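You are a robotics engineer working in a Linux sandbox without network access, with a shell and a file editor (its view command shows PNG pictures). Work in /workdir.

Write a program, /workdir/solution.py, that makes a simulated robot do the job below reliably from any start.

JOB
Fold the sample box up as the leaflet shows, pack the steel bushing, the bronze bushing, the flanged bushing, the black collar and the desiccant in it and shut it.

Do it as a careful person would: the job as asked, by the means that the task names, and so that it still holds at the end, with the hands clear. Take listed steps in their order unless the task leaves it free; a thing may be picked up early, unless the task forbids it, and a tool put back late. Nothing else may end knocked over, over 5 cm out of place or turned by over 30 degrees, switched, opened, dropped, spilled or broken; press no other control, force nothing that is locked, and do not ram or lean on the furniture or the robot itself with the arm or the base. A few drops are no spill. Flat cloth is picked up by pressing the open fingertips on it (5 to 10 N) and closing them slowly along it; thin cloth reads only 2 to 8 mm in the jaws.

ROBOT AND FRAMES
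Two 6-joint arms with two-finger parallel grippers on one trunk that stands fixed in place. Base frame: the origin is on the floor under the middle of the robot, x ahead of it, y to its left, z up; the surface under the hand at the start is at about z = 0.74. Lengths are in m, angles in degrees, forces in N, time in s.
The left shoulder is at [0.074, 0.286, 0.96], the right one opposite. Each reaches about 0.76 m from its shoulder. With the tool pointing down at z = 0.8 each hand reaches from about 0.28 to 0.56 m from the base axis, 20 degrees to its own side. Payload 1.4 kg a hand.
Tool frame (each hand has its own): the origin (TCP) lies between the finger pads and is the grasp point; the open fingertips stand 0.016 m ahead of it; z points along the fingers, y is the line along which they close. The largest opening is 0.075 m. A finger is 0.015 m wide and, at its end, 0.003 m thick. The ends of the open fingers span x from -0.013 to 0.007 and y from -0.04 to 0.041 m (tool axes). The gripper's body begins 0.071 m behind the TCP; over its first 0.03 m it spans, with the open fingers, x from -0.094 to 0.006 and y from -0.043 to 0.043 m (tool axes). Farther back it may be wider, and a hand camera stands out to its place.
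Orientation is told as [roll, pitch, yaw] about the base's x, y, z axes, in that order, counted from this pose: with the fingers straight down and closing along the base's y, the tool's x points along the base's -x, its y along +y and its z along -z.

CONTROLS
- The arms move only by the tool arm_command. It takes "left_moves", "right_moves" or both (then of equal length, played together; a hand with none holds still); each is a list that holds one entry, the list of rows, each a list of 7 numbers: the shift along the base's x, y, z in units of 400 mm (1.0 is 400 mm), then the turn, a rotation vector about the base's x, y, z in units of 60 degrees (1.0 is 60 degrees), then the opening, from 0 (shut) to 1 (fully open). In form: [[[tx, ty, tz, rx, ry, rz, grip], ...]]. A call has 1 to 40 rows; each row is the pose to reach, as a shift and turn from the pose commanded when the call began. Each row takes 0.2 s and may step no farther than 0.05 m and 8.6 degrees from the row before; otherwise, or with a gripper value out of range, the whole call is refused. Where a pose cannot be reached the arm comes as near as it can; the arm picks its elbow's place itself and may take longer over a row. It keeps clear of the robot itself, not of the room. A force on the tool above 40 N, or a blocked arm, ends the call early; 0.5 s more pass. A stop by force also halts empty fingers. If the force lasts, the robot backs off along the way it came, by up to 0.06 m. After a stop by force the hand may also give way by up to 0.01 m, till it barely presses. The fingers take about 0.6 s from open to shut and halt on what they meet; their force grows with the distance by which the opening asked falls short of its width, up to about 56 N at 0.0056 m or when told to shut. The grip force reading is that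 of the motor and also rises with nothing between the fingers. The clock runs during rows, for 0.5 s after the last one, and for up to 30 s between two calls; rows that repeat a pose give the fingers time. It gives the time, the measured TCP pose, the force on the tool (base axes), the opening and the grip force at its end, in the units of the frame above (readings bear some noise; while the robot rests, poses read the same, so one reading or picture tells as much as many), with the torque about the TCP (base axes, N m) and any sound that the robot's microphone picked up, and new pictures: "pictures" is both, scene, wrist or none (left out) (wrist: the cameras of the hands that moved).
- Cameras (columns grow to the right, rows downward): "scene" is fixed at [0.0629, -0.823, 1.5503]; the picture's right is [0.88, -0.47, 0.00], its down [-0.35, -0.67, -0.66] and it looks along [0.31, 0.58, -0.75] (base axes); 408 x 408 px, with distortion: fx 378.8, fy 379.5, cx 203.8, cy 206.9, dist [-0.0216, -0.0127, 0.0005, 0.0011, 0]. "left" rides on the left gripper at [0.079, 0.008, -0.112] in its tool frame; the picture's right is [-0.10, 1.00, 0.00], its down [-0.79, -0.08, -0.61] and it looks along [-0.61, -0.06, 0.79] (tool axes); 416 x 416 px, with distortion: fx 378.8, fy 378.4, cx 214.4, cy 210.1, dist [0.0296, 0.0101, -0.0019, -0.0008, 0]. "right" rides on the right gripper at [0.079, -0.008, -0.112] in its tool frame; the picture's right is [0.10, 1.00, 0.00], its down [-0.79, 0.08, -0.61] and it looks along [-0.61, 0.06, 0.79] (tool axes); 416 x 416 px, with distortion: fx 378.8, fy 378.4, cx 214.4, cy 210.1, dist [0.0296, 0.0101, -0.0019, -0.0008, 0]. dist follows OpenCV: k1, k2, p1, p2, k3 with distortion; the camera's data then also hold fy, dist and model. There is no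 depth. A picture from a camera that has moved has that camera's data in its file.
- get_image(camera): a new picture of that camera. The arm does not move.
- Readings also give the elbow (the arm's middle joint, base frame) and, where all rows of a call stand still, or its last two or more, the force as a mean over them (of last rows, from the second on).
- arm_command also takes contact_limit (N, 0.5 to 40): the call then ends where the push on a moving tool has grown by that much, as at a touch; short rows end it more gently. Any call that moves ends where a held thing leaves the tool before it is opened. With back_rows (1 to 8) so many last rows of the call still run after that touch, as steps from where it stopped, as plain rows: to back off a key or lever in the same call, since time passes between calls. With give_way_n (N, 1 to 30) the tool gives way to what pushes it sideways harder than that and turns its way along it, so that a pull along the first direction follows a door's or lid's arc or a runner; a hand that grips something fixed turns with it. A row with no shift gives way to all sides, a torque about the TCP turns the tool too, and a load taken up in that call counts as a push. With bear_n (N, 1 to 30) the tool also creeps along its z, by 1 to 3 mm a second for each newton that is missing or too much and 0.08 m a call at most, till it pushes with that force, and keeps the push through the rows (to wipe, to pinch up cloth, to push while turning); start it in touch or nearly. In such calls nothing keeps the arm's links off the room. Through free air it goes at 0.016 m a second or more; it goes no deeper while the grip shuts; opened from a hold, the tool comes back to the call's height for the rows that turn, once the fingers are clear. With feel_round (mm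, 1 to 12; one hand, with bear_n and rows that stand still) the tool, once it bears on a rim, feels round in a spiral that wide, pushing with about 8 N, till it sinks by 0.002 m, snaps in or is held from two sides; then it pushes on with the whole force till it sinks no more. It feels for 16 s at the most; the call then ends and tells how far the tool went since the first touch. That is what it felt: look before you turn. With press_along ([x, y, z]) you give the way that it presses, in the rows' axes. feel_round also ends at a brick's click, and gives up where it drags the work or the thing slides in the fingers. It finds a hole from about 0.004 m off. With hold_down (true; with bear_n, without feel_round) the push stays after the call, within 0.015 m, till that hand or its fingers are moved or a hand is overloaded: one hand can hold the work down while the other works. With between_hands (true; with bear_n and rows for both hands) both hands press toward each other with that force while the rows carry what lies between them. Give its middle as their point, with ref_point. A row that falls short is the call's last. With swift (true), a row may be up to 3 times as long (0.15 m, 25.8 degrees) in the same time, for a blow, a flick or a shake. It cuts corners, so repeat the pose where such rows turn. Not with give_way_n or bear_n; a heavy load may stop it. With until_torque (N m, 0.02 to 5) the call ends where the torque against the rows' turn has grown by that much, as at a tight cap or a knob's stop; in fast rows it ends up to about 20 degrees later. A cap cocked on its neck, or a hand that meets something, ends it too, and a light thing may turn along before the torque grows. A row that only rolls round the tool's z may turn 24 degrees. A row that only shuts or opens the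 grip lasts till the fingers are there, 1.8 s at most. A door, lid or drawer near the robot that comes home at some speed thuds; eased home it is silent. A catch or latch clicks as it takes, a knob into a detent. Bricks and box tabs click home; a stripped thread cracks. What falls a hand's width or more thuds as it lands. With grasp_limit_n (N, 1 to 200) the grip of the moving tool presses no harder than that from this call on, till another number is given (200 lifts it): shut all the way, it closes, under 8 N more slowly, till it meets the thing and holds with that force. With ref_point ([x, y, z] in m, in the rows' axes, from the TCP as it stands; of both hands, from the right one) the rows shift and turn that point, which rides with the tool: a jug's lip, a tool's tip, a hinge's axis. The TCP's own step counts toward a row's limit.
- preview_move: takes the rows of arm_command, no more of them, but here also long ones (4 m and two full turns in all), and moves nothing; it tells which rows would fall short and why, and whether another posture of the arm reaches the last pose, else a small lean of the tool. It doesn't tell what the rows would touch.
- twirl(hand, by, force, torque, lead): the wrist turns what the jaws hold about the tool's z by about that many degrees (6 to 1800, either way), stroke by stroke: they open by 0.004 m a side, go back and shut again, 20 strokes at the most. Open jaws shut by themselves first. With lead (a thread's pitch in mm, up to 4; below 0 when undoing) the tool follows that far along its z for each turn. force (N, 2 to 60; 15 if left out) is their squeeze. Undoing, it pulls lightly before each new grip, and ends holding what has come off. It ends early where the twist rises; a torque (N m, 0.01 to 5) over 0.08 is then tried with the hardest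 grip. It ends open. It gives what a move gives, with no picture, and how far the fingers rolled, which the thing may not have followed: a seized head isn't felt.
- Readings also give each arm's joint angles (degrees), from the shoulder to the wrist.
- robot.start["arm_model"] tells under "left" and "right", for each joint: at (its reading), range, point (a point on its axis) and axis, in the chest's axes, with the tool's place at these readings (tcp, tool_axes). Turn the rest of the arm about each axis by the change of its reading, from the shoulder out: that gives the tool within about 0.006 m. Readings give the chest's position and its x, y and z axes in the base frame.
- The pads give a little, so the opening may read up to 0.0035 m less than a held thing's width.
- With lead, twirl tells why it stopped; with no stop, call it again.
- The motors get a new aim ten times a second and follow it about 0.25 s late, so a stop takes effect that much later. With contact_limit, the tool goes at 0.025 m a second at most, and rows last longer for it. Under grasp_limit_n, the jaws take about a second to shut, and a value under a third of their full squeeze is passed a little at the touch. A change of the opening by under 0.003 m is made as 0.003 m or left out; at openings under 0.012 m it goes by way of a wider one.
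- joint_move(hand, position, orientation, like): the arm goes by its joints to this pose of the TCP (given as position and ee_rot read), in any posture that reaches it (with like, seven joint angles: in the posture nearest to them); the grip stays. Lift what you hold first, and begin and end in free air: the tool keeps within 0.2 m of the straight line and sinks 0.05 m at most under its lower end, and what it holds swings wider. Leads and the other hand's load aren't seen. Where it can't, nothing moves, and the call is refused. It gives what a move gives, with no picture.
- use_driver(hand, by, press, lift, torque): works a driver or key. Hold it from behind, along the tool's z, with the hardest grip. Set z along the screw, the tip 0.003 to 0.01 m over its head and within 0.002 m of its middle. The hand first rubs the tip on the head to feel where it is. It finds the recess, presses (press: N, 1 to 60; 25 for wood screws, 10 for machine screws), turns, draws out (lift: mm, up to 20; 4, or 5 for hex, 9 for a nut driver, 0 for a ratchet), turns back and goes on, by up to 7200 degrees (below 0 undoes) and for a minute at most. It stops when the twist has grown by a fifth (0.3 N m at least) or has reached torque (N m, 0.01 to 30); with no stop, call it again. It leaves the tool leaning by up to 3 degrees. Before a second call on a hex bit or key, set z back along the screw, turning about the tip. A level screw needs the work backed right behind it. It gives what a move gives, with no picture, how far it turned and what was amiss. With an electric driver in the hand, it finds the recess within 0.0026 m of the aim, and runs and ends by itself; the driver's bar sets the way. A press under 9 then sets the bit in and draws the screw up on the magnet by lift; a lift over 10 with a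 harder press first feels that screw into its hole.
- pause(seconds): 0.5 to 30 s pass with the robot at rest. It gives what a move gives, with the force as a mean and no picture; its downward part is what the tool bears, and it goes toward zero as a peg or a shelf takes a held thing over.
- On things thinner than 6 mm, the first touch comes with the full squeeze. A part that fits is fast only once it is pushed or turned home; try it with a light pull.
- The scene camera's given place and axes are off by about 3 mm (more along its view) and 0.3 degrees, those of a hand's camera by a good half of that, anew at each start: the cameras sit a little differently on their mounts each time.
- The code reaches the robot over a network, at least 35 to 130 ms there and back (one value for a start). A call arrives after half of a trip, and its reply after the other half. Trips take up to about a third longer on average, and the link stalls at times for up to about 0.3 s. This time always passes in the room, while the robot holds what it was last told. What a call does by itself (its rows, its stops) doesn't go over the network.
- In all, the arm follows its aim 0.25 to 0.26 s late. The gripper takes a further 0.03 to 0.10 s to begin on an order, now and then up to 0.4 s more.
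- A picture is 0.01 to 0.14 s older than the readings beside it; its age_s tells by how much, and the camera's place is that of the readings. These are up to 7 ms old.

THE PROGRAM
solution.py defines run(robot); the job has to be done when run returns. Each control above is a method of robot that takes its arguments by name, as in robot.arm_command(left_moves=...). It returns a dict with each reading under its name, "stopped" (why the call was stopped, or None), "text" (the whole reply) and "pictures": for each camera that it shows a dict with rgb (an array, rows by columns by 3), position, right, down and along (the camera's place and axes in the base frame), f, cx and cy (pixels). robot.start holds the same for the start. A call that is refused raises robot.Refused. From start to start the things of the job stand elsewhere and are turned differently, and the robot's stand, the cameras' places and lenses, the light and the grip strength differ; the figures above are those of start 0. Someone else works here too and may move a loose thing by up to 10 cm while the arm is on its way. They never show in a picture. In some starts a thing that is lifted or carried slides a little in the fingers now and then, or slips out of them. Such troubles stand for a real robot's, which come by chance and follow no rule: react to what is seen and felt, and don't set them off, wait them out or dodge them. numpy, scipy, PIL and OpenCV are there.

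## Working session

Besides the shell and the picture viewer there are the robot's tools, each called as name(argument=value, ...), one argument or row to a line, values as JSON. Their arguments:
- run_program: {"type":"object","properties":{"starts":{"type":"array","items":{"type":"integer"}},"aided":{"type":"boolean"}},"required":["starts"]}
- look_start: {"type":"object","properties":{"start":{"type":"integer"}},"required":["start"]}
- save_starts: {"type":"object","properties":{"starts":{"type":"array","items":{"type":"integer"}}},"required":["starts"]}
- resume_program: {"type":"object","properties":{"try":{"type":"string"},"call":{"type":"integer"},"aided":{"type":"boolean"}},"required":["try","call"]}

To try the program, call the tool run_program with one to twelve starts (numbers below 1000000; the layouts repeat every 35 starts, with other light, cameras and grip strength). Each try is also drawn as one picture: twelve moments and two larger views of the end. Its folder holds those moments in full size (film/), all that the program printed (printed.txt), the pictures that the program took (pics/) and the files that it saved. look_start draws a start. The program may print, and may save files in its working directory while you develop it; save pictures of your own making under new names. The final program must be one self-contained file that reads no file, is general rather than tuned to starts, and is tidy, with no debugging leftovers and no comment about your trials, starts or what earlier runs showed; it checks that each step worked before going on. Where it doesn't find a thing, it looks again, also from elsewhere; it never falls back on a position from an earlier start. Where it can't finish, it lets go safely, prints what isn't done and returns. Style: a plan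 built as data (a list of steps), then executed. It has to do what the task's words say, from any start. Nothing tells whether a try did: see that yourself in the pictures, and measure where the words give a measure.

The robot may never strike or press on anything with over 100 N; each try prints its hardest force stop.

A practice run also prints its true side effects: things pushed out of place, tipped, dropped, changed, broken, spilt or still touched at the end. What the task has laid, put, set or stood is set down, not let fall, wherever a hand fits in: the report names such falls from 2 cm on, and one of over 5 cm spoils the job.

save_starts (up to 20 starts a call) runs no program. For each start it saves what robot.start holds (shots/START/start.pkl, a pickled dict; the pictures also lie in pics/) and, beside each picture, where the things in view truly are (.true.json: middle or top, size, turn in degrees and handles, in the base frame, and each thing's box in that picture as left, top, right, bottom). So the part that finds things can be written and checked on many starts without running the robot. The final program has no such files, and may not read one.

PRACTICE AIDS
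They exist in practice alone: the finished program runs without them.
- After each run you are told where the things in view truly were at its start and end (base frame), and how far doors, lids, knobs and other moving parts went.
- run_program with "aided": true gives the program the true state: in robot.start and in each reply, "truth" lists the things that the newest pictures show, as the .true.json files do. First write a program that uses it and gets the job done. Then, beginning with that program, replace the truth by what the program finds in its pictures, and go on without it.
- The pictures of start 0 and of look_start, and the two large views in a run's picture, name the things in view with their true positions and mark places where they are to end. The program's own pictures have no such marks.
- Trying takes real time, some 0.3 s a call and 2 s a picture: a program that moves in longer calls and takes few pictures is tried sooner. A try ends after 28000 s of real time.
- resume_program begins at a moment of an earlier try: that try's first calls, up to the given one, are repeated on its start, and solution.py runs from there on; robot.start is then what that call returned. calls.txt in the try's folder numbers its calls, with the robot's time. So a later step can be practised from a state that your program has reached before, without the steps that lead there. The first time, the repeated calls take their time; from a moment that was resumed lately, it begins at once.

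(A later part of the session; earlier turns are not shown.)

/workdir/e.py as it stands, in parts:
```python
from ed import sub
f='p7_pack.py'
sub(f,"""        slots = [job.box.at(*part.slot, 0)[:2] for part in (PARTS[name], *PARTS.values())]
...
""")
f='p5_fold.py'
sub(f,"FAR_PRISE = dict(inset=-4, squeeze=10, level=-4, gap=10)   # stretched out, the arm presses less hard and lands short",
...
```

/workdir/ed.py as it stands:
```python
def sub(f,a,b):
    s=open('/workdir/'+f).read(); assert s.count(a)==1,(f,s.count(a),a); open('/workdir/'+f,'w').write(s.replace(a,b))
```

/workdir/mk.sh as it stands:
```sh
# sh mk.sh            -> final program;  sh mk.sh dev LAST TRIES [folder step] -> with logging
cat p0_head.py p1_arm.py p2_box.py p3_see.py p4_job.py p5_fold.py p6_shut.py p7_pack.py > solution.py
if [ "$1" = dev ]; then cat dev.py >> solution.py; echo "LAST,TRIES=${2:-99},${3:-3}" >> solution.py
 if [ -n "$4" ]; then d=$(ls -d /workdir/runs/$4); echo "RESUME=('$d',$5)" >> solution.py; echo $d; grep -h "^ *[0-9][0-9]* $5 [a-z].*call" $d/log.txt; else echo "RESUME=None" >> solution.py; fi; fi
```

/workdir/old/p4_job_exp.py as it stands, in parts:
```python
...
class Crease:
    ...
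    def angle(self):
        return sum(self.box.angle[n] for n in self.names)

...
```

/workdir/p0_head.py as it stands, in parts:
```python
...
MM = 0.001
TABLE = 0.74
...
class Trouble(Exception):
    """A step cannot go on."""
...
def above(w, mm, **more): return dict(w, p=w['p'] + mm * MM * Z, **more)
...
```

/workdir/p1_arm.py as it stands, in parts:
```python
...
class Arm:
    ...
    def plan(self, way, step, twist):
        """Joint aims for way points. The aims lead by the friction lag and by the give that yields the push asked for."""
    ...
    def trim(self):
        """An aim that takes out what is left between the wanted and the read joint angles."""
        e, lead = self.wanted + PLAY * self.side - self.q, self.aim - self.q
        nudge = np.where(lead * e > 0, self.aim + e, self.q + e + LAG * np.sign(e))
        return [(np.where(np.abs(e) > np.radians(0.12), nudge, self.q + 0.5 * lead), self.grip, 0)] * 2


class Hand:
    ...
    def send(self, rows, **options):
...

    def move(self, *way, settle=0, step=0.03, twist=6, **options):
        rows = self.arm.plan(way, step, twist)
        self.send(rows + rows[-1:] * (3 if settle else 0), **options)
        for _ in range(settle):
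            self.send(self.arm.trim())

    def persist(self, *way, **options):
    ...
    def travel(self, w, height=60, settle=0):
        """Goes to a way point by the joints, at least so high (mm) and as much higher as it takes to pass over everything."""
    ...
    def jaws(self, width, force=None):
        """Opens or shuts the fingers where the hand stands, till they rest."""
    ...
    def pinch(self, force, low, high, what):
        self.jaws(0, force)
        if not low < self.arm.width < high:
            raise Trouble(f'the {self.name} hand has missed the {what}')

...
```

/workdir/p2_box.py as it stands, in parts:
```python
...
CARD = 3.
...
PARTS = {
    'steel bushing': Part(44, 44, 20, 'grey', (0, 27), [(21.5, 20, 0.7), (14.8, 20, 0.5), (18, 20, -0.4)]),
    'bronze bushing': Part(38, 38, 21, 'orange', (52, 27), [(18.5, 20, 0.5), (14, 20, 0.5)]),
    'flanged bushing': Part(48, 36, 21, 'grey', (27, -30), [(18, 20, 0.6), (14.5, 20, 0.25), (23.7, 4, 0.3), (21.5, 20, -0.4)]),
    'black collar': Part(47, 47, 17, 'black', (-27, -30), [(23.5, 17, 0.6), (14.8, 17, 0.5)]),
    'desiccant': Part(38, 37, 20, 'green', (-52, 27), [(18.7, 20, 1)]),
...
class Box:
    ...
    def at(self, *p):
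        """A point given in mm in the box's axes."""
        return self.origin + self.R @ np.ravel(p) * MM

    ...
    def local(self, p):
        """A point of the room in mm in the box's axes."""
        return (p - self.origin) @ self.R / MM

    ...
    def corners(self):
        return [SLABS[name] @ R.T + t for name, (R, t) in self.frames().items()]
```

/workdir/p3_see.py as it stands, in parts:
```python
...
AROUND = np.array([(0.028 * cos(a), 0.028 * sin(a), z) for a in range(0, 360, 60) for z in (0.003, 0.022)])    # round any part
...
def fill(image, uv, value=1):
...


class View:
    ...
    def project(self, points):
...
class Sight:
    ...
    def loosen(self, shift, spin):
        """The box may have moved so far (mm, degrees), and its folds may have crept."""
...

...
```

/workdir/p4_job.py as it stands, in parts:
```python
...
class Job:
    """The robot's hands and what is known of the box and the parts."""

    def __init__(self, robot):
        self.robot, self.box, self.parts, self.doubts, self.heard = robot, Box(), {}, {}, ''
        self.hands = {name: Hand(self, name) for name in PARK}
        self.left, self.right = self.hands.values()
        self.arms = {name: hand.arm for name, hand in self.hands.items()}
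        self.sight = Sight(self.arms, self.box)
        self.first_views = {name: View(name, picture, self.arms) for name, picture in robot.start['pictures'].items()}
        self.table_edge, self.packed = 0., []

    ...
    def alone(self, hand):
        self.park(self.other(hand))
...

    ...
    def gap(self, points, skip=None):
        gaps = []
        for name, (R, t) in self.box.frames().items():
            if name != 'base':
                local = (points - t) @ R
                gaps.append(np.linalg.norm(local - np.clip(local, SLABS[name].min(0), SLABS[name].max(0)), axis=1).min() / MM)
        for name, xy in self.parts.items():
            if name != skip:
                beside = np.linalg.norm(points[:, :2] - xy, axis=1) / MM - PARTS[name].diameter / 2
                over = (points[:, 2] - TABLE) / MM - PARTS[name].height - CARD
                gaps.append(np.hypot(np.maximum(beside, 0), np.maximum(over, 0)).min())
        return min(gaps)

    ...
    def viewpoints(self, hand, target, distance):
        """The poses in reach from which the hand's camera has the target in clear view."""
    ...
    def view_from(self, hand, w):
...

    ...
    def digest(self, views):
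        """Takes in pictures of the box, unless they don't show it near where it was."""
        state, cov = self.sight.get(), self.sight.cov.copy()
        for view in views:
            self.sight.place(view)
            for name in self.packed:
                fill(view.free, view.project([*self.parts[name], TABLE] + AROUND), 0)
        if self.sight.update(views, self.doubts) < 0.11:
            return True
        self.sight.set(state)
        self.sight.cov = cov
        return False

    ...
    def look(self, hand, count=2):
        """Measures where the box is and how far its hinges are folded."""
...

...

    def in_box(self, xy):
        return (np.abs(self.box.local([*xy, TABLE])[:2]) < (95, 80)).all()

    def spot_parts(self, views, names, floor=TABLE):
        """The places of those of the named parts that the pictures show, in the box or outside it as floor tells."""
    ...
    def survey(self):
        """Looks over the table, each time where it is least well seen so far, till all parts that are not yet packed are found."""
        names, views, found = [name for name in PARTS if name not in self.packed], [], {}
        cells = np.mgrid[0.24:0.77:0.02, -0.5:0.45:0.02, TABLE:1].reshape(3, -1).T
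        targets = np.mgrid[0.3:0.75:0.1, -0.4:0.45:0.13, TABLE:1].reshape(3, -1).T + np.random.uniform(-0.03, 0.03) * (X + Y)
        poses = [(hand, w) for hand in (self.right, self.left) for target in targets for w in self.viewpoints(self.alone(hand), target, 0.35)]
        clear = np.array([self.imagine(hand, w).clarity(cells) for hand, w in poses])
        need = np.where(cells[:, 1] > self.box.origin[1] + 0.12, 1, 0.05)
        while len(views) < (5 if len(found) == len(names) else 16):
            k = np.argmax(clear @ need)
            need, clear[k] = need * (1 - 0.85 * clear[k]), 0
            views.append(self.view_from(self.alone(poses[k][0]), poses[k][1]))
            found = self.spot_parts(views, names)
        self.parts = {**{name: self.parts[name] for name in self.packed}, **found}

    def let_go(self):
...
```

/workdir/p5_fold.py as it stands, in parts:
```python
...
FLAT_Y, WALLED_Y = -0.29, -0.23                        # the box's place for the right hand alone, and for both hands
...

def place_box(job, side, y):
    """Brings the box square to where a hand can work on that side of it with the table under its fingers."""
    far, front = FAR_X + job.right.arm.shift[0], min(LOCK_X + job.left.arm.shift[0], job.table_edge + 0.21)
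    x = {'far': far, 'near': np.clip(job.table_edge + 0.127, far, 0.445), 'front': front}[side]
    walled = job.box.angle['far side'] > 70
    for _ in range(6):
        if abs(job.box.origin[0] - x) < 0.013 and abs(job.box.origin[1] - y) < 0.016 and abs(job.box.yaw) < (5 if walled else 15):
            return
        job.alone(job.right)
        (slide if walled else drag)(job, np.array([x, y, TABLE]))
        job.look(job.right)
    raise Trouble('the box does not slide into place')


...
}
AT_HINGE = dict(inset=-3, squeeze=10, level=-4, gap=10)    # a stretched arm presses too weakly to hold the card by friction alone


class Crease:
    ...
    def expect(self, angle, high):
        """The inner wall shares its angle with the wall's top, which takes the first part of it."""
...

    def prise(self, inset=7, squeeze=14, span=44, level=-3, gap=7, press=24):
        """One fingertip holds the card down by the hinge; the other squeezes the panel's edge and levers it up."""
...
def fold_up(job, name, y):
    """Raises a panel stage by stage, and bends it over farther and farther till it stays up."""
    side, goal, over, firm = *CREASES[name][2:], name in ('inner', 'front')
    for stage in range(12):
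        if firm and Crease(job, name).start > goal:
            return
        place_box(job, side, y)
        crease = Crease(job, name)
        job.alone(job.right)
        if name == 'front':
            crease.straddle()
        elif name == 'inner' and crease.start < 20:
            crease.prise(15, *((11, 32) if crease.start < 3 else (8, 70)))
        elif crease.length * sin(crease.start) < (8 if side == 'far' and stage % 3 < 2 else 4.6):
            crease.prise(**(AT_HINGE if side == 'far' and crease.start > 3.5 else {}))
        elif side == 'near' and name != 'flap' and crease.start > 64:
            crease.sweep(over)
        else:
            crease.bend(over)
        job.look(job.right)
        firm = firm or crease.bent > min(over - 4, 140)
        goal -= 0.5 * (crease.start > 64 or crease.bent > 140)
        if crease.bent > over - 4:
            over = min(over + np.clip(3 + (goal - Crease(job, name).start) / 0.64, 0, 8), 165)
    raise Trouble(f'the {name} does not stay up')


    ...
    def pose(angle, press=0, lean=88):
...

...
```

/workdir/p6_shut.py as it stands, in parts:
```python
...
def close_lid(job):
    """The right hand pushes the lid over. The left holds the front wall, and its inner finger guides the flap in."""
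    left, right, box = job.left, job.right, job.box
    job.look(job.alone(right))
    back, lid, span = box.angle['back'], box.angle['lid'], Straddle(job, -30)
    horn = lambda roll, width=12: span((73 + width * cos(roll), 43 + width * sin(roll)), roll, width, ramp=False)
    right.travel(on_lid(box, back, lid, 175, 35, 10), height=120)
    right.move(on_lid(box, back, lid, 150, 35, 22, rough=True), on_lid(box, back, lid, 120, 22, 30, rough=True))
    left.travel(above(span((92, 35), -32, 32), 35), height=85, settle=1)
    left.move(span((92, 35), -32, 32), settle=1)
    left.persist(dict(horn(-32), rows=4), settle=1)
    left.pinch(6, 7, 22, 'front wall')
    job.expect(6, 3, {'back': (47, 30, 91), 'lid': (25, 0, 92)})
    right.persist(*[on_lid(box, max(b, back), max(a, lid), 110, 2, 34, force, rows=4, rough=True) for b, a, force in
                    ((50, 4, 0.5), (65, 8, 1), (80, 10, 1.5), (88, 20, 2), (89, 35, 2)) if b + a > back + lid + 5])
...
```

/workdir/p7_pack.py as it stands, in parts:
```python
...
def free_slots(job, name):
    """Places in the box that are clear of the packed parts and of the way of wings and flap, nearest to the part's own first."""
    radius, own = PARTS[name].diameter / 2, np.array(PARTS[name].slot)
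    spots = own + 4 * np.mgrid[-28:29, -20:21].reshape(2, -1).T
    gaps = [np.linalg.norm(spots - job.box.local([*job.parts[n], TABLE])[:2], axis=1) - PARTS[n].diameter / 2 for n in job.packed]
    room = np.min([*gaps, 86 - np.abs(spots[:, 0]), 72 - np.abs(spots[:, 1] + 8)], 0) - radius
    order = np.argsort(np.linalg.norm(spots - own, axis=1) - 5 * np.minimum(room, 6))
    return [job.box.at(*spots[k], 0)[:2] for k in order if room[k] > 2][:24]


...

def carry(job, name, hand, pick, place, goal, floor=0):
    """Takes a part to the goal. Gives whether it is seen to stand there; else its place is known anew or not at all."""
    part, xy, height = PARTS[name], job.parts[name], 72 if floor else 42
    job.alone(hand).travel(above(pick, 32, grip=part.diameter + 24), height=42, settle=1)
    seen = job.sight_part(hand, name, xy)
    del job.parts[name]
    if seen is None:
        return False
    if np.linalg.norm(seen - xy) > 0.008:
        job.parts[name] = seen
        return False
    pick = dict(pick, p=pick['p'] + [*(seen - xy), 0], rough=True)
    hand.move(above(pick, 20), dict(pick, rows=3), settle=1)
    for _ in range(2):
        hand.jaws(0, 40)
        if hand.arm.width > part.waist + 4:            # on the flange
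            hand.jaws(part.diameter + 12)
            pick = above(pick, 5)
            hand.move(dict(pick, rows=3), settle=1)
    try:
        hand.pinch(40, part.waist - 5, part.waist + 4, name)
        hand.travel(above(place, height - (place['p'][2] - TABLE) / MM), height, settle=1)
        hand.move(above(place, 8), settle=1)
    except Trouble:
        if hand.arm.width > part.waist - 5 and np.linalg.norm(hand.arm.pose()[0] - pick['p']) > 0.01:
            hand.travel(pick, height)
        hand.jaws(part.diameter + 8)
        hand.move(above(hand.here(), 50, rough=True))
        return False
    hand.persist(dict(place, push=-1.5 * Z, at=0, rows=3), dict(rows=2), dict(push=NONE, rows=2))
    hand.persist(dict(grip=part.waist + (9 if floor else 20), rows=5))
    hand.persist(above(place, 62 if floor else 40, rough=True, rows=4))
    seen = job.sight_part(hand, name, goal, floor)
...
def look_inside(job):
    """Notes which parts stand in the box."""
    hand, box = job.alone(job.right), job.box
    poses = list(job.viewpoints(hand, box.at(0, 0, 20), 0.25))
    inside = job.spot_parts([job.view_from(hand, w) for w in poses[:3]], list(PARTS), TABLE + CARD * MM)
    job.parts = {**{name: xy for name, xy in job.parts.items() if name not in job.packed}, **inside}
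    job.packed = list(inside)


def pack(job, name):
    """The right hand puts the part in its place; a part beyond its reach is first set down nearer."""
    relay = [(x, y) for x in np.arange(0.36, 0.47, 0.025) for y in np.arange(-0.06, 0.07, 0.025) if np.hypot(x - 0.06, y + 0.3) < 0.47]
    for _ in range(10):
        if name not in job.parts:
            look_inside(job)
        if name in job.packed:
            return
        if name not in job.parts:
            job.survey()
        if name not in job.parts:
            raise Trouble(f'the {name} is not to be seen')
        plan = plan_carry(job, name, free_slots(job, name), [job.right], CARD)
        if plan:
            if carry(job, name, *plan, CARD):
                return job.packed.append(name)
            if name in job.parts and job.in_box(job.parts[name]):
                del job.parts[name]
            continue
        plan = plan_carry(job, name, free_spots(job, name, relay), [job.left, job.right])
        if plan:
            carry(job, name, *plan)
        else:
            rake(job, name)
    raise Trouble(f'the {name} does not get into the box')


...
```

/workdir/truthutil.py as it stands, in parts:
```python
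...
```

```bash
cd /workdir && python - <<'EOF'
from ed import sub
sub('p5_fold.py', "AT_HINGE = dict(inset=-3, squeeze=10, level=-4, gap=10)    # a stretched arm presses too weakly to hold the card by friction alone\n", "")
sub('p5_fold.py', """            crease.prise(**(AT_HINGE if side == 'far' and crease.start > 3.5 else {}))
""", """            if side == 'far' and crease.start > 3.5:   # a stretched arm presses weakly, so the hinge has to stop the inner finger
                crease.prise(inset=(1, -2.5)[stage % 2], squeeze=10, level=-4, gap=10)
            else:
                crease.prise()
""")
sub('p5_fold.py', """def place_box(job, side, y):""", """def place_box(job, side, y, slack=1):""")
sub('p5_fold.py', """        if abs(job.box.origin[0] - x) < 0.013 and abs(job.box.origin[1] - y) < 0.016 and abs(job.box.yaw) < (5 if walled else 15):
""", """        if (np.abs([*job.box.origin[:2] - (x, y), job.box.yaw]) < slack * np.array([0.013, 0.016, 5 if walled else 15])).all():
""")

sub('p4_job.py', "self.table_edge, self.packed = 0., []", "self.table_edge, self.packed = 0., {}")
sub('p4_job.py', '''"""The robot's hands and what is known of the box and the parts."""''', '''"""The robot's hands and what is known of the box, the parts on the table (m) and those packed (mm in the box's axes)."""''')
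sub('p4_job.py', """        for name, xy in self.parts.items():
            if name != skip:""", """        for name, xy in {**self.parts, **{name: self.box.at(*at, 0)[:2] for name, at in self.packed.items()}}.items():
            if name != skip:""")
sub('p4_job.py', """            for name in self.packed:
                fill(view.free, view.project([*self.parts[name], TABLE] + AROUND), 0)
""", """            for at in self.packed.values():
                fill(view.free, view.project(self.box.at(*at, 0) + AROUND), 0)
""")
sub('p4_job.py', """        self.parts = {**{name: self.parts[name] for name in self.packed}, **found}
""", """        self.parts = found
""")
sub('p4_job.py', """    def in_box(self, xy):
        return (np.abs(self.box.local([*xy, TABLE])[:2]) < (95, 80)).all()
""", """    def box_stays(self, hand):
        \"\"\"Whether the hand's camera, looking past the part that it holds, shows the box where it was.\"\"\"
        view, before = self.view(hand.name), self.box.corners()[0]
        fill(view.free, view.project(view.tcp + 1.2 * AROUND * [1, 1, 1.6] - 0.034 * Z), 0)
        self.sight.loosen(2, 0.6)
        return self.digest([view]) and np.abs(self.box.corners()[0] - before).max() < 8 * MM

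    def on_box(self, xy):
        return self.box.local([*xy, TABLE])[:2]

    def in_box(self, xy):
        return (np.abs(self.on_box(xy)) < (95, 80)).all()
""")

sub('p7_pack.py', """    gaps = [np.linalg.norm(spots - job.box.local([*job.parts[n], TABLE])[:2], axis=1) - PARTS[n].diameter / 2 for n in job.packed]
""", """    gaps = [np.linalg.norm(spots - at, axis=1) - PARTS[other].diameter / 2 for other, at in job.packed.items()]
""")
sub('p7_pack.py', """    part, xy, height = PARTS[name], job.parts[name], 72 if floor else 42
""", """    part, xy, height = PARTS[name], job.parts[name], 78 if floor else 46
""")
sub('p7_pack.py', """    try:
        hand.pinch(40, part.waist - 5, part.waist + 4, name)
        hand.travel(above(place, height - (place['p'][2] - TABLE) / MM), height, settle=1)
        hand.move(above(place, 8), settle=1)
""", """    hang = (hand.arm.pose()[0] - pick['p'])[2] / MM
    place, height = above(place, hang), height + max(0, hang)
    try:
        hand.pinch(40, part.waist - 5, part.waist + 4, name)
        hand.travel(above(place, 60 if floor else 30), height, settle=1)
        if floor and not job.box_stays(hand):
            raise Trouble('the box has moved')
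        hand.move(above(place, 8), settle=1)
""")
EOF
grep -n "pick = above(pick, 5)" -B8 -A22 p7_pack.py
```

```text
64-        job.parts[name] = seen
65-        return False
66-    pick = dict(pick, p=pick['p'] + [*(seen - xy), 0], rough=True)
67-    hand.move(above(pick, 20), dict(pick, rows=3), settle=1)
68-    for _ in range(2):
69-        hand.jaws(0, 40)
70-        if hand.arm.width > part.waist + 4:            # on the flange
71-            hand.jaws(part.diameter + 12)
72:            pick = above(pick, 5)
73-            hand.move(dict(pick, rows=3), settle=1)
74-    hang = (hand.arm.pose()[0] - pick['p'])[2] / MM
75-    place, height = above(place, hang), height + max(0, hang)
76-    try:
77-        hand.pinch(40, part.waist - 5, part.waist + 4, name)
78-        hand.travel(above(place, 60 if floor else 30), height, settle=1)
79-        if floor and not job.box_stays(hand):
80-            raise Trouble('the box has moved')
81-        hand.move(above(place, 8), settle=1)
82-    except Trouble:
83-        if hand.arm.width > part.waist - 5 and np.linalg.norm(hand.arm.pose()[0] - pick['p']) > 0.01:
84-            hand.travel(pick, height)
85-        hand.jaws(part.diameter + 8)
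86-        hand.move(above(hand.here(), 50, rough=True))
87-        return False
88-    hand.persist(dict(place, push=-1.5 * Z, at=0, rows=3), dict(rows=2), dict(push=NONE, rows=2))
89-    hand.persist(dict(grip=part.waist + (9 if floor else 20), rows=5))
90-    hand.persist(above(place, 62 if floor else 40, rough=True, rows=4))
91-    seen = job.sight_part(hand, name, goal, floor)
92-    if seen is not None:
93-        job.parts[name] = seen
94-    return seen is not None and np.linalg.norm(seen - goal) < 0.02
```

```bash
cd /workdir && python - <<'EOF'
from ed import sub
sub('p1_arm.py', """    def move(self, *way, settle=0, step=0.03, twist=6, **options):
        rows = self.arm.plan(way, step, twist)
        self.send(rows + rows[-1:] * (3 if settle else 0), **options)
        for _ in range(settle):
            self.send(self.arm.trim())
""", """    def move(self, *way, settle=0, within=0, step=0.03, twist=6, **options):
        \"\"\"Goes through the way points, then trims the pose up to settle times while it is not within so many mm.\"\"\"
        rows = self.arm.plan(way, step, twist)
        self.send(rows + rows[-1:] * (3 if settle else 0), **options)
        for _ in range(settle):
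            if np.linalg.norm(self.arm.pose()[0] - self.arm.goal[0]) > within * MM:
                self.send(self.arm.trim())
""")
sub('p7_pack.py', """    hand.move(above(pick, 20), dict(pick, rows=3), settle=1)
    for _ in range(2):
        hand.jaws(0, 40)
        if hand.arm.width > part.waist + 4:            # on the flange
            hand.jaws(part.diameter + 12)
            pick = above(pick, 5)
            hand.move(dict(pick, rows=3), settle=1)
    hang = (hand.arm.pose()[0] - pick['p'])[2] / MM
    place, height = above(place, hang), height + max(0, hang)
    try:
""", """    hang = take_hold(hand, part, pick)
    pick, place, height = above(pick, hang), above(place, hang), height + max(0, hang)
    try:
""")
sub('p7_pack.py', """def carry(job, name,""", """def take_hold(hand, part, pick):
    \"\"\"Shuts the jaws on a part, above its flange and well below its top; gives how much higher (mm) than planned they hold it.\"\"\"
    up = 0
    for last in (False, False, True):
        hand.move(above(pick, 20), above(pick, up, rows=3), settle=3, within=3)
        hand.jaws(0, 40)
        hang, on_flange = (hand.arm.pose()[0] - pick['p'])[2] / MM, hand.arm.width > part.waist + 4
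        if last or (hang < 7 and not on_flange):
            return hang
        hand.jaws(part.diameter + 20)
        up += 3 if on_flange else -3


def carry(job, name,""")
sub('p7_pack.py', """    hand, box = job.alone(job.right), job.box
    poses = list(job.viewpoints(hand, box.at(0, 0, 20), 0.25))
    inside = job.spot_parts([job.view_from(hand, w) for w in poses[:3]], list(PARTS), TABLE + CARD * MM)
    job.parts = {**{name: xy for name, xy in job.parts.items() if name not in job.packed}, **inside}
    job.packed = list(inside)
""", """    hand, box, back = job.alone(job.right), job.box, job.box.angle['back']
    job.expect(4, 2, {'back': (back, back - 15, back + 5)})
    job.look(hand)
    place_box(job, 'far', WALLED_Y, slack=2.5)
    poses = list(job.viewpoints(hand, box.at(0, 0, 20), 0.25))
    inside = job.spot_parts([job.view_from(hand, w) for w in poses[:3]], list(PARTS), TABLE + CARD * MM)
    job.parts = {name: xy for name, xy in job.parts.items() if name not in inside}
    job.packed = {name: job.on_box(xy) for name, xy in inside.items()}
""")
sub('p7_pack.py', '''"""Notes which parts stand in the box."""''', '''"""Makes sure of the box's place, and notes which parts stand in it."""''')
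sub('p7_pack.py', """            if carry(job, name, *plan, CARD):
                return job.packed.append(name)
            if name in job.parts and job.in_box(job.parts[name]):
                del job.parts[name]
            continue
""", """            done = carry(job, name, *plan, CARD)
            if name in job.parts and job.in_box(job.parts[name]):
                job.packed[name] = job.on_box(job.parts.pop(name))
                if done:
                    return
            continue
""")
sub('p6_shut.py', """    job.look(job.alone(right))
    back, lid, span""", """    job.look(job.alone(right))
    if box.angle['back'] + box.angle['lid'] < 70:
        place_box(job, 'far', WALLED_Y, slack=2.5)
    back, lid, span""")
EOF
grep -n "packed" p*.py dev.py dry.py | cut -c1-170; for f in runs/111_start*; do awk '/ 2[56] (check|shut)/{p=1} p' $f/log.txt | grep -o "at [-0-9,]*" | head -1; done
```

```text
p4_job.py:22:    """The robot's hands and what is known of the box, the parts on the table (m) and those packed (mm in the box's axes)."""
p4_job.py:31:        self.table_edge, self.packed = 0., {}
p4_job.py:63:        for name, xy in {**self.parts, **{name: self.box.at(*at, 0)[:2] for name, at in self.packed.items()}}.items():
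p4_job.py:118:            for at in self.packed.values():
p4_job.py:197:        """Looks over the table, each time where it is least well seen so far, till all parts that are not yet packed are found."""
p4_job.py:198:        names, views, found = [name for name in PARTS if name not in self.packed], [], {}
p7_pack.py:33:    """Places in the box that are clear of the packed parts and of the way of wings and flap, nearest to the part's own first."""
p7_pack.py:36:    gaps = [np.linalg.norm(spots - at, axis=1) - PARTS[other].diameter / 2 for other, at in job.packed.items()]
p7_pack.py:143:    job.packed = {name: job.on_box(xy) for name, xy in inside.items()}
p7_pack.py:152:        if name in job.packed:
p7_pack.py:162:                job.packed[name] = job.on_box(job.parts.pop(name))
p7_pack.py:177:        if name not in job.packed:
dev.py:71:def dump(job): return dict(adrift={h:a.adrift for h,a in job.hands.items()},arms={h:dict(a.__dict__) for h,a in job.arms.items()},box=dict(job.box.__dict__),err
at 402,-228,0
at 382,-236,0
at 398,-229,0
at 387,-227,-2
at 393,-228,2
at 397,-229,0
at 375,-283,-23
at 400,-228,0
```

```bash
cd /workdir && sh mk.sh dev && timeout 500 python dry.py 3 2>&1 | tail -5 | cut -c1-200
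```

```text
   carry steel bushing left 0 [ 0.36 -0.06] False
   carry steel bushing left 0 [ 0.36 -0.06] False
   !! the steel bushing does not get into the box <module>:59/pack:171 [-23.   7. 104.  67.  89. -24.]
3 pack the steel bushing TROUBLE the steel bushing does not get into the box
3 done t2177 n710 p148 cpu34
```

```bash
cd /workdir && cat dry.py | cut -c1-260
```

```text
import sys,pickle,time
for f in 'p0_head p1_arm p2_box p3_see p4_job p5_fold p6_shut p7_pack'.split(): exec(compile(open(f+'.py').read(),f,'exec'))
from truthutil import *
class Fake:
    class Refused(Exception): pass
    def __init__(s,n):
        s.start=pickle.load(open(f'shots/{n}/start.pkl','rb')); s.a={h:Arm(s.start,h) for h in PARK}; s.cmd={h:a.chain(a.q)[:2] for h,a in s.a.items()}; s.w={h:75 for h in PARK}; s.t=0; s.n=0; s.pics=0
    def reply(s):
        r=dict(stopped=None,heard='click'); s.n+=1
        for h,a in s.a.items():
            p,R=a.chain(a.q)[:2]; q=np.zeros(7); q[Arm.JOINTS]=np.degrees(a.q)
            r.update({h+'_position':p,h+'_ee_rot':to_rpy(R),h+'_joint angles':q,h+'_grip_width':max(9 if h=='left' else 3,s.w[h])*MM,h+'_contact_force':[0,0,0]})
        return r
    def go(s,h,p,R):
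        a=s.a[h]; q=a.solve(p,R,a.q)[0]; a.q=q
    def arm_command(s,**k):
        h='left' if 'left_moves' in k else 'right'; p0,R0=s.cmd[h]
        for row in k[h+'_moves'][0]:
            s.cmd[h]=p0+np.array(row[:3])*0.4,Rot.from_rotvec(np.radians(np.array(row[3:6])*60)).as_matrix()@R0; s.go(h,*s.cmd[h]); s.w[h]=row[6]*75; s.t+=0.2
        s.t+=0.7; return s.reply()
    def joint_move(s,hand,position,orientation,like): s.cmd[hand]=np.array(position),from_rpy(orientation); s.go(hand,*s.cmd[hand]); return s.reply()
    def pause(s,seconds): s.t+=seconds; return s.reply()
_choose=Hand.choose
def ch(hand,options,poses):
    o,n=_choose(hand,options,poses); m=len(poses(o))
    if n<m or V: print('   reach',o,n,m)
    return o,n
Hand.choose=ch
_init=Trouble.__init__
def ini(s,*a):
    import traceback
    _init(s,*a[:1]); print('   !!',a[0],'/'.join('%s:%d'%(x.name,x.lineno) for x in traceback.extract_stack()[-7:-1]), np.degrees(job.right.arm.q).round())
Trouble.__init__=ini
V=len(sys.argv)==2
for n in map(int,sys.argv[1:]):
    T=start_things(n); P={x['name']:np.array(x['centre'][:2]) for x in T if x['name'] in PARTS}
    for k in PARTS: P.setdefault(k,np.array([0.3,0.4]))
    def search(job,hand,swing=0):
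        p,y=truth_pose(T); job.box.origin=np.array([*p,TABLE]); job.box.yaw=np.degrees(y); job.sight.loosen(5,1)
    def view(job,name): job.robot.pics+=1; return job.first_views[name]
    Job.search=search; Job.view=view; Job.digest=lambda j,v:True; Sight.find_fingertips=lambda s,v:0
    if not V: Job.look=lambda j,h,c=2:0
    def pinch(h,f,lo,hi,what): h.jaws((lo+hi)/2,f)
    Hand.pinch=pinch
    Job.sight_part=lambda j,h,name,xy,floor=0:P[name]
    Job.spot_parts=lambda j,v,names,floor=TABLE:{k:P[k] for k in names if (np.abs(j.box.local([*P[k],TABLE])[:2])<(95,80)).all()==(floor>TABLE)}
    if '_carry' not in globals(): _carry=carry
    def carry(job,name,hand,pick,place,goal,floor=0):
        j=Hand.jaws
        def jaws(h,w,f=None):
            if f is None: P[name]=goal
            j(h,w,f)
        Hand.jaws=jaws; ok=_carry(job,name,hand,pick,place,goal,floor); Hand.jaws=j; tilt=np.degrees(np.arccos(-pick['R'][2,2]))
        if V or not ok or tilt>35 or not job.box.angle['far side']: print('   carry',name,hand.name,'%.0f'%tilt,goal.round(2),ok)
        return ok
    r=Fake(n); job=Job(r); t=time.time()
    for k,(title,step,*a) in enumerate(PLAN):
        if V: print(k,title,'t%d n%d p%d cpu%d'%(r.t,r.n,r.pics,time.time()-t))
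        try: step(job,*a)
        except Trouble as e: print(n,title,'TROUBLE',e); break
    print(n,'done t%d n%d p%d cpu%d'%(r.t,r.n,r.pics,time.time()-t))
```

```bash
cd /workdir && timeout 500 python dry.py 3 2>&1 | grep -v "^   reach" | tail -32 | head -14 | cut -c1-200
```

```text
2 find the table's edge t62 n16 p8 cpu1
3 square the blank t74 n19 p12 cpu1
4 calibrate the left hand t110 n30 p16 cpu2
5 find the parts t147 n39 p24 cpu3
6 fold up the far side t176 n47 p29 cpu8
7 fold up the near side t327 n88 p38 cpu10
8 fold in the near back ear t508 n138 p50 cpu12
9 fold in the near front ear t550 n150 p53 cpu13
10 fold in the far back ear t595 n162 p56 cpu13
11 fold in the far front ear t673 n187 p62 cpu14
12 crease the inner wall t713 n199 p65 cpu15
13 raise the front wall t821 n233 p74 cpu17
14 roll in and lock the inner wall t916 n260 p80 cpu18
15 fold up the near wing t1078 n328 p91 cpu20
```

```bash
cd /workdir && sed -i 's/            if f is None: P\[name\]=goal/            pass/; s/^        Hand.jaws=jaws; ok=_carry(job,name,hand,pick,place,goal,floor); Hand.jaws=j;/        pe=Hand.persist; Hand.persist=lambda h,*w,**k:(P.__setitem__(name,goal),pe(h,*w,**k))[1]; ok=_carry(job,name,hand,pick,place,goal,floor); Hand.persist=pe;/' dry.py && timeout 500 python dry.py 3 2>&1 | grep -v "^   reach" | tail -18 | cut -c1-200
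```

```text
   carry steel bushing left 0 [ 0.36 -0.06] True
   carry steel bushing right 0 [ 0.39 -0.2 ] True
21 pack the bronze bushing t1989 n591 p149 cpu30
   carry bronze bushing left 0 [ 0.36 -0.06] True
   carry bronze bushing right 0 [ 0.44 -0.2 ] True
22 pack the flanged bushing t2049 n622 p150 cpu30
   carry flanged bushing right 20 [ 0.42 -0.26] True
23 pack the black collar t2075 n636 p151 cpu31
   carry black collar right 44 [ 0.36 -0.06] True
   carry black collar right 0 [ 0.36 -0.26] True
24 pack the desiccant t2127 n664 p152 cpu32
   carry desiccant left 30 [ 0.36 -0.06] True
   carry desiccant right 0 [ 0.34 -0.2 ] True
25 check the contents t2185 n695 p153 cpu33
26 shut the lid t2205 n700 p158 cpu34
   !! the lid does not stay shut <module>:59/close_lid:236 [ 10.  21. 106.  51.  91.  48.]
3 shut the lid TROUBLE the lid does not stay shut
3 done t2299 n731 p164 cpu35
```

run_program(
  starts=[31,68,69,37,39,40,45,46,47,53],
  aided=true,
)

```text
start 31: the program ran to its end; ended at 2833 s after 1088 calls; force stops 0; side effects: none; picture: runs/114_start31/film.png
truly, at the start (base frame, m): sample box middle [0.414, -0.119, 0.741], turned 148.0 degrees; steel bushing middle [0.407, 0.137, 0.75], turned -97.0 degrees; sample box inside top [0.413, -0.12, 0.743], turned 148.0 degrees; bronze bushing middle [0.654, 0.118, 0.75], turned -25.0 degrees; flanged bushing middle [0.502, 0.284, 0.75], turned -65.0 degrees; black collar middle [0.49, 0.194, 0.748], turned 87.0 degrees; desiccant middle [0.381, 0.206, 0.75], turned -153.0 degrees; sample box right side middle [0.311, -0.056, 0.741], turned to 0.0 degrees (shut 90.0, open 0.0); sample box right back ear middle [0.257, -0.145, 0.741], turned to 0.0 degrees (shut 90.0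, open 0.0); sample box right front ear middle [0.368, 0.036, 0.741], turned to -0.0 degrees (shut 90.0, open 0.0); sample box back wall middle [0.359, -0.208, 0.741], turned to -0.0 degrees (shut 90.0, open 0.0); sample box right lid wing middle [0.211, -0.238, 0.741], turned to 0.0 degrees (shut 90.0, open 0.0); sample box front wall middle [0.469, -0.029, 0.741], turned to -0.0 degrees (shut 90.0, open 0.0); sample box wall top middle [0.483, -0.006, 0.741], turned to -0.0 degrees (shut 90.0, open 0.0); sample box inner wall middle [0.497, 0.016, 0.741], turned to -0.0 degrees (shut 90.0, open 0.0); sample box lid middle [0.306, -0.293, 0.741], turned to -0.0 degrees (shut 90.0, open 0.0)
truly, at the end (base frame, m): sample box middle [0.397, -0.227, 0.741], turned 179.0 degrees; steel bushing middle [0.389, -0.204, 0.753], turned -135.0 degrees; bronze bushing middle [0.448, -0.199, 0.753], turned -98.0 degrees; flanged bushing middle [0.418, -0.257, 0.753], turned -139.0 degrees; desiccant middle [0.34, -0.203, 0.753], turned 103.0 degrees; sample box right back ear middle [0.326, -0.305, 0.765], turned to 89.5 degrees (shut 90.0, open 0.0); sample box back wall middle [0.396, -0.309, 0.765], turned to 89.0 degrees (shut 90.0, open 0.0); sample box right lid wing middle [0.304, -0.23, 0.767], turned to 87.7 degrees (shut 90.0, open 0.0); sample box right side middle [0.3, -0.226, 0.765], turned to 89.5 degrees (shut 90.0, open 0.0); sample box lid middle [0.397, -0.233, 0.785], turned to 93.4 degrees (shut 90.0, open 0.0); sample box left side middle [0.494, -0.228, 0.765], turned to 89.5 degrees (shut 90.0, open 0.0); sample box wall top middle [0.398, -0.149, 0.788], turned to 91.4 degrees (shut 90.0, open 0.0); sample box inner wall middle [0.398, -0.153, 0.765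], turned to 87.8 degrees (shut 90.0, open 0.0); sample box front wall middle [0.398, -0.145, 0.765], turned to 89.4 degrees (shut 90.0, open 0.0)
truly, parts that move: sample box right side turns from 90 (shut) to 0 (open) degrees: 0 at the start, 0 to 143.6 on the way, 89.5 at the end; sample box right back ear turns from 90 (shut) to 0 (open) degrees: 0 at the start, -21.2 to 138.4 on the way, 89.5 at the end; sample box right front ear turns from 90 (shut) to 0 (open) degrees: -0 at the start, -21.3 to 139.5 on the way, 89.6 at the end; sample box back wall turns from 90 (shut) to 0 (open) degrees: -0 at the start, -0.6 to 90.5 on the way, 89 at the end; sample box right lid wing turns from 90 (shut) to 0 (open) degrees: 0 at the start, 0 to 141.4 on the way, 87.7 at the end; sample box front wall turns from 90 (shut) to 0 (open) degrees: -0 at the start, -0.3 to 90.7 on the way, 89.4 at the end; sample box wall top turns from 90 (shut) to 0 (open) degrees: -0 at the start, -0.1 to 98.2 on the way, 91.4 at the end; sample box inner wall turns from 90 (shut) to 0 (open) degrees: -0 at the start, -0.9 to 110.1 on the way, 87.8 at the end
t2833 cpu81 |397 -227 -0.6 0| fr=89 top=91 in=88 bk=89 lid=93 fl=87 ns=90 nfe=90 nbe=90 nw=88 fs=90 ffe=90 fbe=90 fw=88

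start 68: the program ran to its end; ended at 2716 s after 1034 calls; force stops 0; side effects: none; picture: runs/114_start68/film.png
truly, at the start (base frame, m): sample box middle [0.369, -0.282, 0.741], turned 175.0 degrees; steel bushing middle [0.371, 0.169, 0.75], turned 85.0 degrees; sample box inside top [0.369, -0.284, 0.743], turned 175.0 degrees; bronze bushing middle [0.411, -0.073, 0.75], turned -29.0 degrees; flanged bushing middle [0.502, 0.06, 0.75], turned -174.0 degrees; black collar middle [0.305, -0.048, 0.748], turned 125.0 degrees; desiccant middle [0.392, 0.085, 0.75], turned -80.0 degrees; sample box front wall middle [0.378, -0.177, 0.741], turned to -0.0 degrees (shut 90.0, open 0.0); sample box right side middle [0.249, -0.271, 0.741], turned to 0.0 degrees (shut 90.0, open 0.0); sample box wall top middle [0.381, -0.151, 0.741], turned to -0.0 degrees (shut 90.0, open 0.0); sample box back wall middle [0.359, -0.387, 0.741], turned to -0.0 degrees (shut 90.0, open 0.0); sample box left side middle [0.488, -0.293, 0.741], turned to 0.0 degrees (shut 90.0, open 0.0); sample box right front ear middle [0.259, -0.164, 0.741], turned to -0.0 degrees (shut 90.0, open 0.0); sample box inner wall middle [0.383, -0.124, 0.741], turned to 0.0 degrees (shut 90.0, open 0.0); sample box left front ear middle [0.498, -0.186, 0.741], turned to -0.0 degrees (shut 90.0, open 0.0); sample box right back ear middle [0.24, -0.376, 0.741], turned to 0.0 degrees (shut 90.0, open 0.0)
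truly, at the end (base frame, m): sample box middle [0.407, -0.239, 0.741], turned 180.0 degrees; steel bushing middle [0.399, -0.215, 0.753], turned 42.0 degrees; bronze bushing middle [0.46, -0.218, 0.753], turned -161.0 degrees; flanged bushing middle [0.421, -0.272, 0.753], turned 161.0 degrees; black collar middle [0.369, -0.269, 0.751], turned 77.0 degrees; sample box right back ear middle [0.337, -0.318, 0.765], turned to 89.6 degrees (shut 90.0, open 0.0); sample box back wall middle [0.407, -0.321, 0.765], turned to 89.7 degrees (shut 90.0, open 0.0); sample box right lid wing middle [0.314, -0.242, 0.767], turned to 87.8 degrees (shut 90.0, open 0.0); sample box right side middle [0.31, -0.239, 0.765], turned to 89.8 degrees (shut 90.0, open 0.0); sample box lid middle [0.407, -0.245, 0.785], turned to 92.8 degrees (shut 90.0, open 0.0); sample box wall top middle [0.407, -0.161, 0.788], turned to 94.9 degrees (shut 90.0, open 0.0); sample box left side middle [0.504, -0.239, 0.765], turned to 89.8 degrees (shut 90.0, open 0.0); sample box inner wall middle [0.407, -0.165, 0.765], turned to 84.2 degrees (shut 90.0, open 0.0); sample box front wall middle [0.407, -0.157, 0.765], turned to 89.4 degrees (shut 90.0, open 0.0)
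truly, parts that move: sample box front wall turns from 90 (shut) to 0 (open) degrees: -0 at the start, -0.3 to 90.7 on the way, 89.4 at the end; sample box right side turns from 90 (shut) to 0 (open) degrees: 0 at the start, 0 to 144.5 on the way, 89.8 at the end; sample box wall top turns from 90 (shut) to 0 (open) degrees: -0 at the start, -0 to 128.7 on the way, 94.9 at the end; sample box back wall turns from 90 (shut) to 0 (open) degrees: -0 at the start, -0.4 to 89.7 on the way, 89.7 at the end; sample box left side turns from 90 (shut) to 0 (open) degrees: 0 at the start, 0 to 141.4 on the way, 89.8 at the end; sample box right front ear turns from 90 (shut) to 0 (open) degrees: -0 at the start, -23.6 to 139.5 on the way, 89.6 at the end; sample box inner wall turns from 90 (shut) to 0 (open) degrees: 0 at the start, -0.8 to 109 on the way, 84.2 at the end; sample box left front ear turns from 90 (shut) to 0 (open) degrees: -0 at the start, -11.2 to 139.4 on the way, 89.6 at the end
14: the left hand has missed the front wall
t2716 cpu68 |407 -239 0.0 0| fr=89 top=95 in=84 bk=90 lid=93 fl=87 ns=90 nfe=90 nbe=90 nw=88 fs=90 ffe=90 fbe=90 fw=88

start 69: the program ran to its end; ended at 2861 s after 1079 calls; force stops 0; side effects: none; picture: runs/114_start69/film.png
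truly, at the start (base frame, m): sample box middle [0.407, -0.271, 0.741], turned -170.0 degrees; steel bushing middle [0.327, -0.066, 0.75], turned -66.0 degrees; sample box inside top [0.407, -0.273, 0.743], turned -170.0 degrees; bronze bushing middle [0.478, 0.116, 0.75], turned 13.0 degrees; flanged bushing middle [0.53, 0.003, 0.75], turned 57.0 degrees; black collar middle [0.578, -0.077, 0.748], turned 94.0 degrees; desiccant middle [0.665, 0.015, 0.75], turned 141.0 degrees; sample box right side middle [0.289, -0.291, 0.741], turned to 0.0 degrees (shut 90.0, open 0.0); sample box right front ear middle [0.271, -0.185, 0.741], turned to -0.0 degrees (shut 90.0, open 0.0); sample box front wall middle [0.39, -0.167, 0.741], turned to -0.0 degrees (shut 90.0, open 0.0); sample box wall top middle [0.385, -0.141, 0.741], turned to -0.0 degrees (shut 90.0, open 0.0); sample box right back ear middle [0.306, -0.394, 0.741], turned to 0.0 degrees (shut 90.0, open 0.0); sample box inner wall middle [0.381, -0.115, 0.741], turned to 0.0 degrees (shut 90.0, open 0.0); sample box back wall middle [0.425, -0.375, 0.741], turned to -0.0 degrees (shut 90.0, open 0.0); sample box left side middle [0.526, -0.251, 0.741], turned to 0.0 degrees (shut 90.0, open 0.0); sample box left front ear middle [0.508, -0.145, 0.741], turned to -0.0 degrees (shut 90.0, open 0.0)
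truly, at the end (base frame, m): sample box middle [0.401, -0.227, 0.741], turned 180.0 degrees; desiccant middle [0.35, -0.202, 0.753], turned 77.0 degrees; sample box right back ear middle [0.33, -0.304, 0.765], turned to 90.7 degrees (shut 90.0, open 0.0); sample box back wall middle [0.401, -0.309, 0.765], turned to 89.2 degrees (shut 90.0, open 0.0); sample box right lid wing middle [0.309, -0.229, 0.767], turned to 87.7 degrees (shut 90.0, open 0.0); sample box right side middle [0.305, -0.226, 0.765], turned to 89.5 degrees (shut 90.0, open 0.0); sample box lid middle [0.401, -0.233, 0.785], turned to 93.2 degrees (shut 90.0, open 0.0); sample box left back ear middle [0.471, -0.305, 0.765], turned to 90.6 degrees (shut 90.0, open 0.0); sample box left lid wing middle [0.494, -0.231, 0.767], turned to 87.7 degrees (shut 90.0, open 0.0); sample box wall top middle [0.402, -0.148, 0.789], turned to 84.5 degrees (shut 90.0, open 0.0); sample box left side middle [0.498, -0.228, 0.765], turned to 89.5 degrees (shut 90.0, open 0.0); sample box inner wall middle [0.402, -0.152, 0.766], turned to 94.6 degrees (shut 90.0, open 0.0); sample box front wall middle [0.402, -0.145, 0.765], turned to 89.4 degrees (shut 90.0, open 0.0)
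truly, parts that move: sample box right side turns from 90 (shut) to 0 (open) degrees: 0 at the start, 0 to 141.4 on the way, 89.5 at the end; sample box right front ear turns from 90 (shut) to 0 (open) degrees: -0 at the start, -14.5 to 138.9 on the way, 89.6 at the end; sample box front wall turns from 90 (shut) to 0 (open) degrees: -0 at the start, -0.8 to 90.6 on the way, 89.4 at the end; sample box wall top turns from 90 (shut) to 0 (open) degrees: -0 at the start, -0 to 89.1 on the way, 84.5 at the end; sample box right back ear turns from 90 (shut) to 0 (open) degrees: 0 at the start, -14.5 to 138.7 on the way, 90.7 at the end; sample box inner wall turns from 90 (shut) to 0 (open) degrees: 0 at the start, -1 to 122.3 on the way, 94.6 at the end; sample box back wall turns from 90 (shut) to 0 (open) degrees: -0 at the start, -1.1 to 89.3 on the way, 89.2 at the end; sample box left side turns from 90 (shut) to 0 (open) degrees: 0 at the start, 0 to 146 on the way, 89.5 at the end
t2861 cpu73 |401 -227 -0.5 0| fr=89 top=84 in=95 bk=89 lid=93 fl=87 ns=90 nfe=90 nbe=91 nw=88 fs=90 ffe=90 fbe=91 fw=88

start 37: the program ran to its end; ended at 2711 s after 1050 calls; force stops 0; side effects: none; picture: runs/114_start37/film.png
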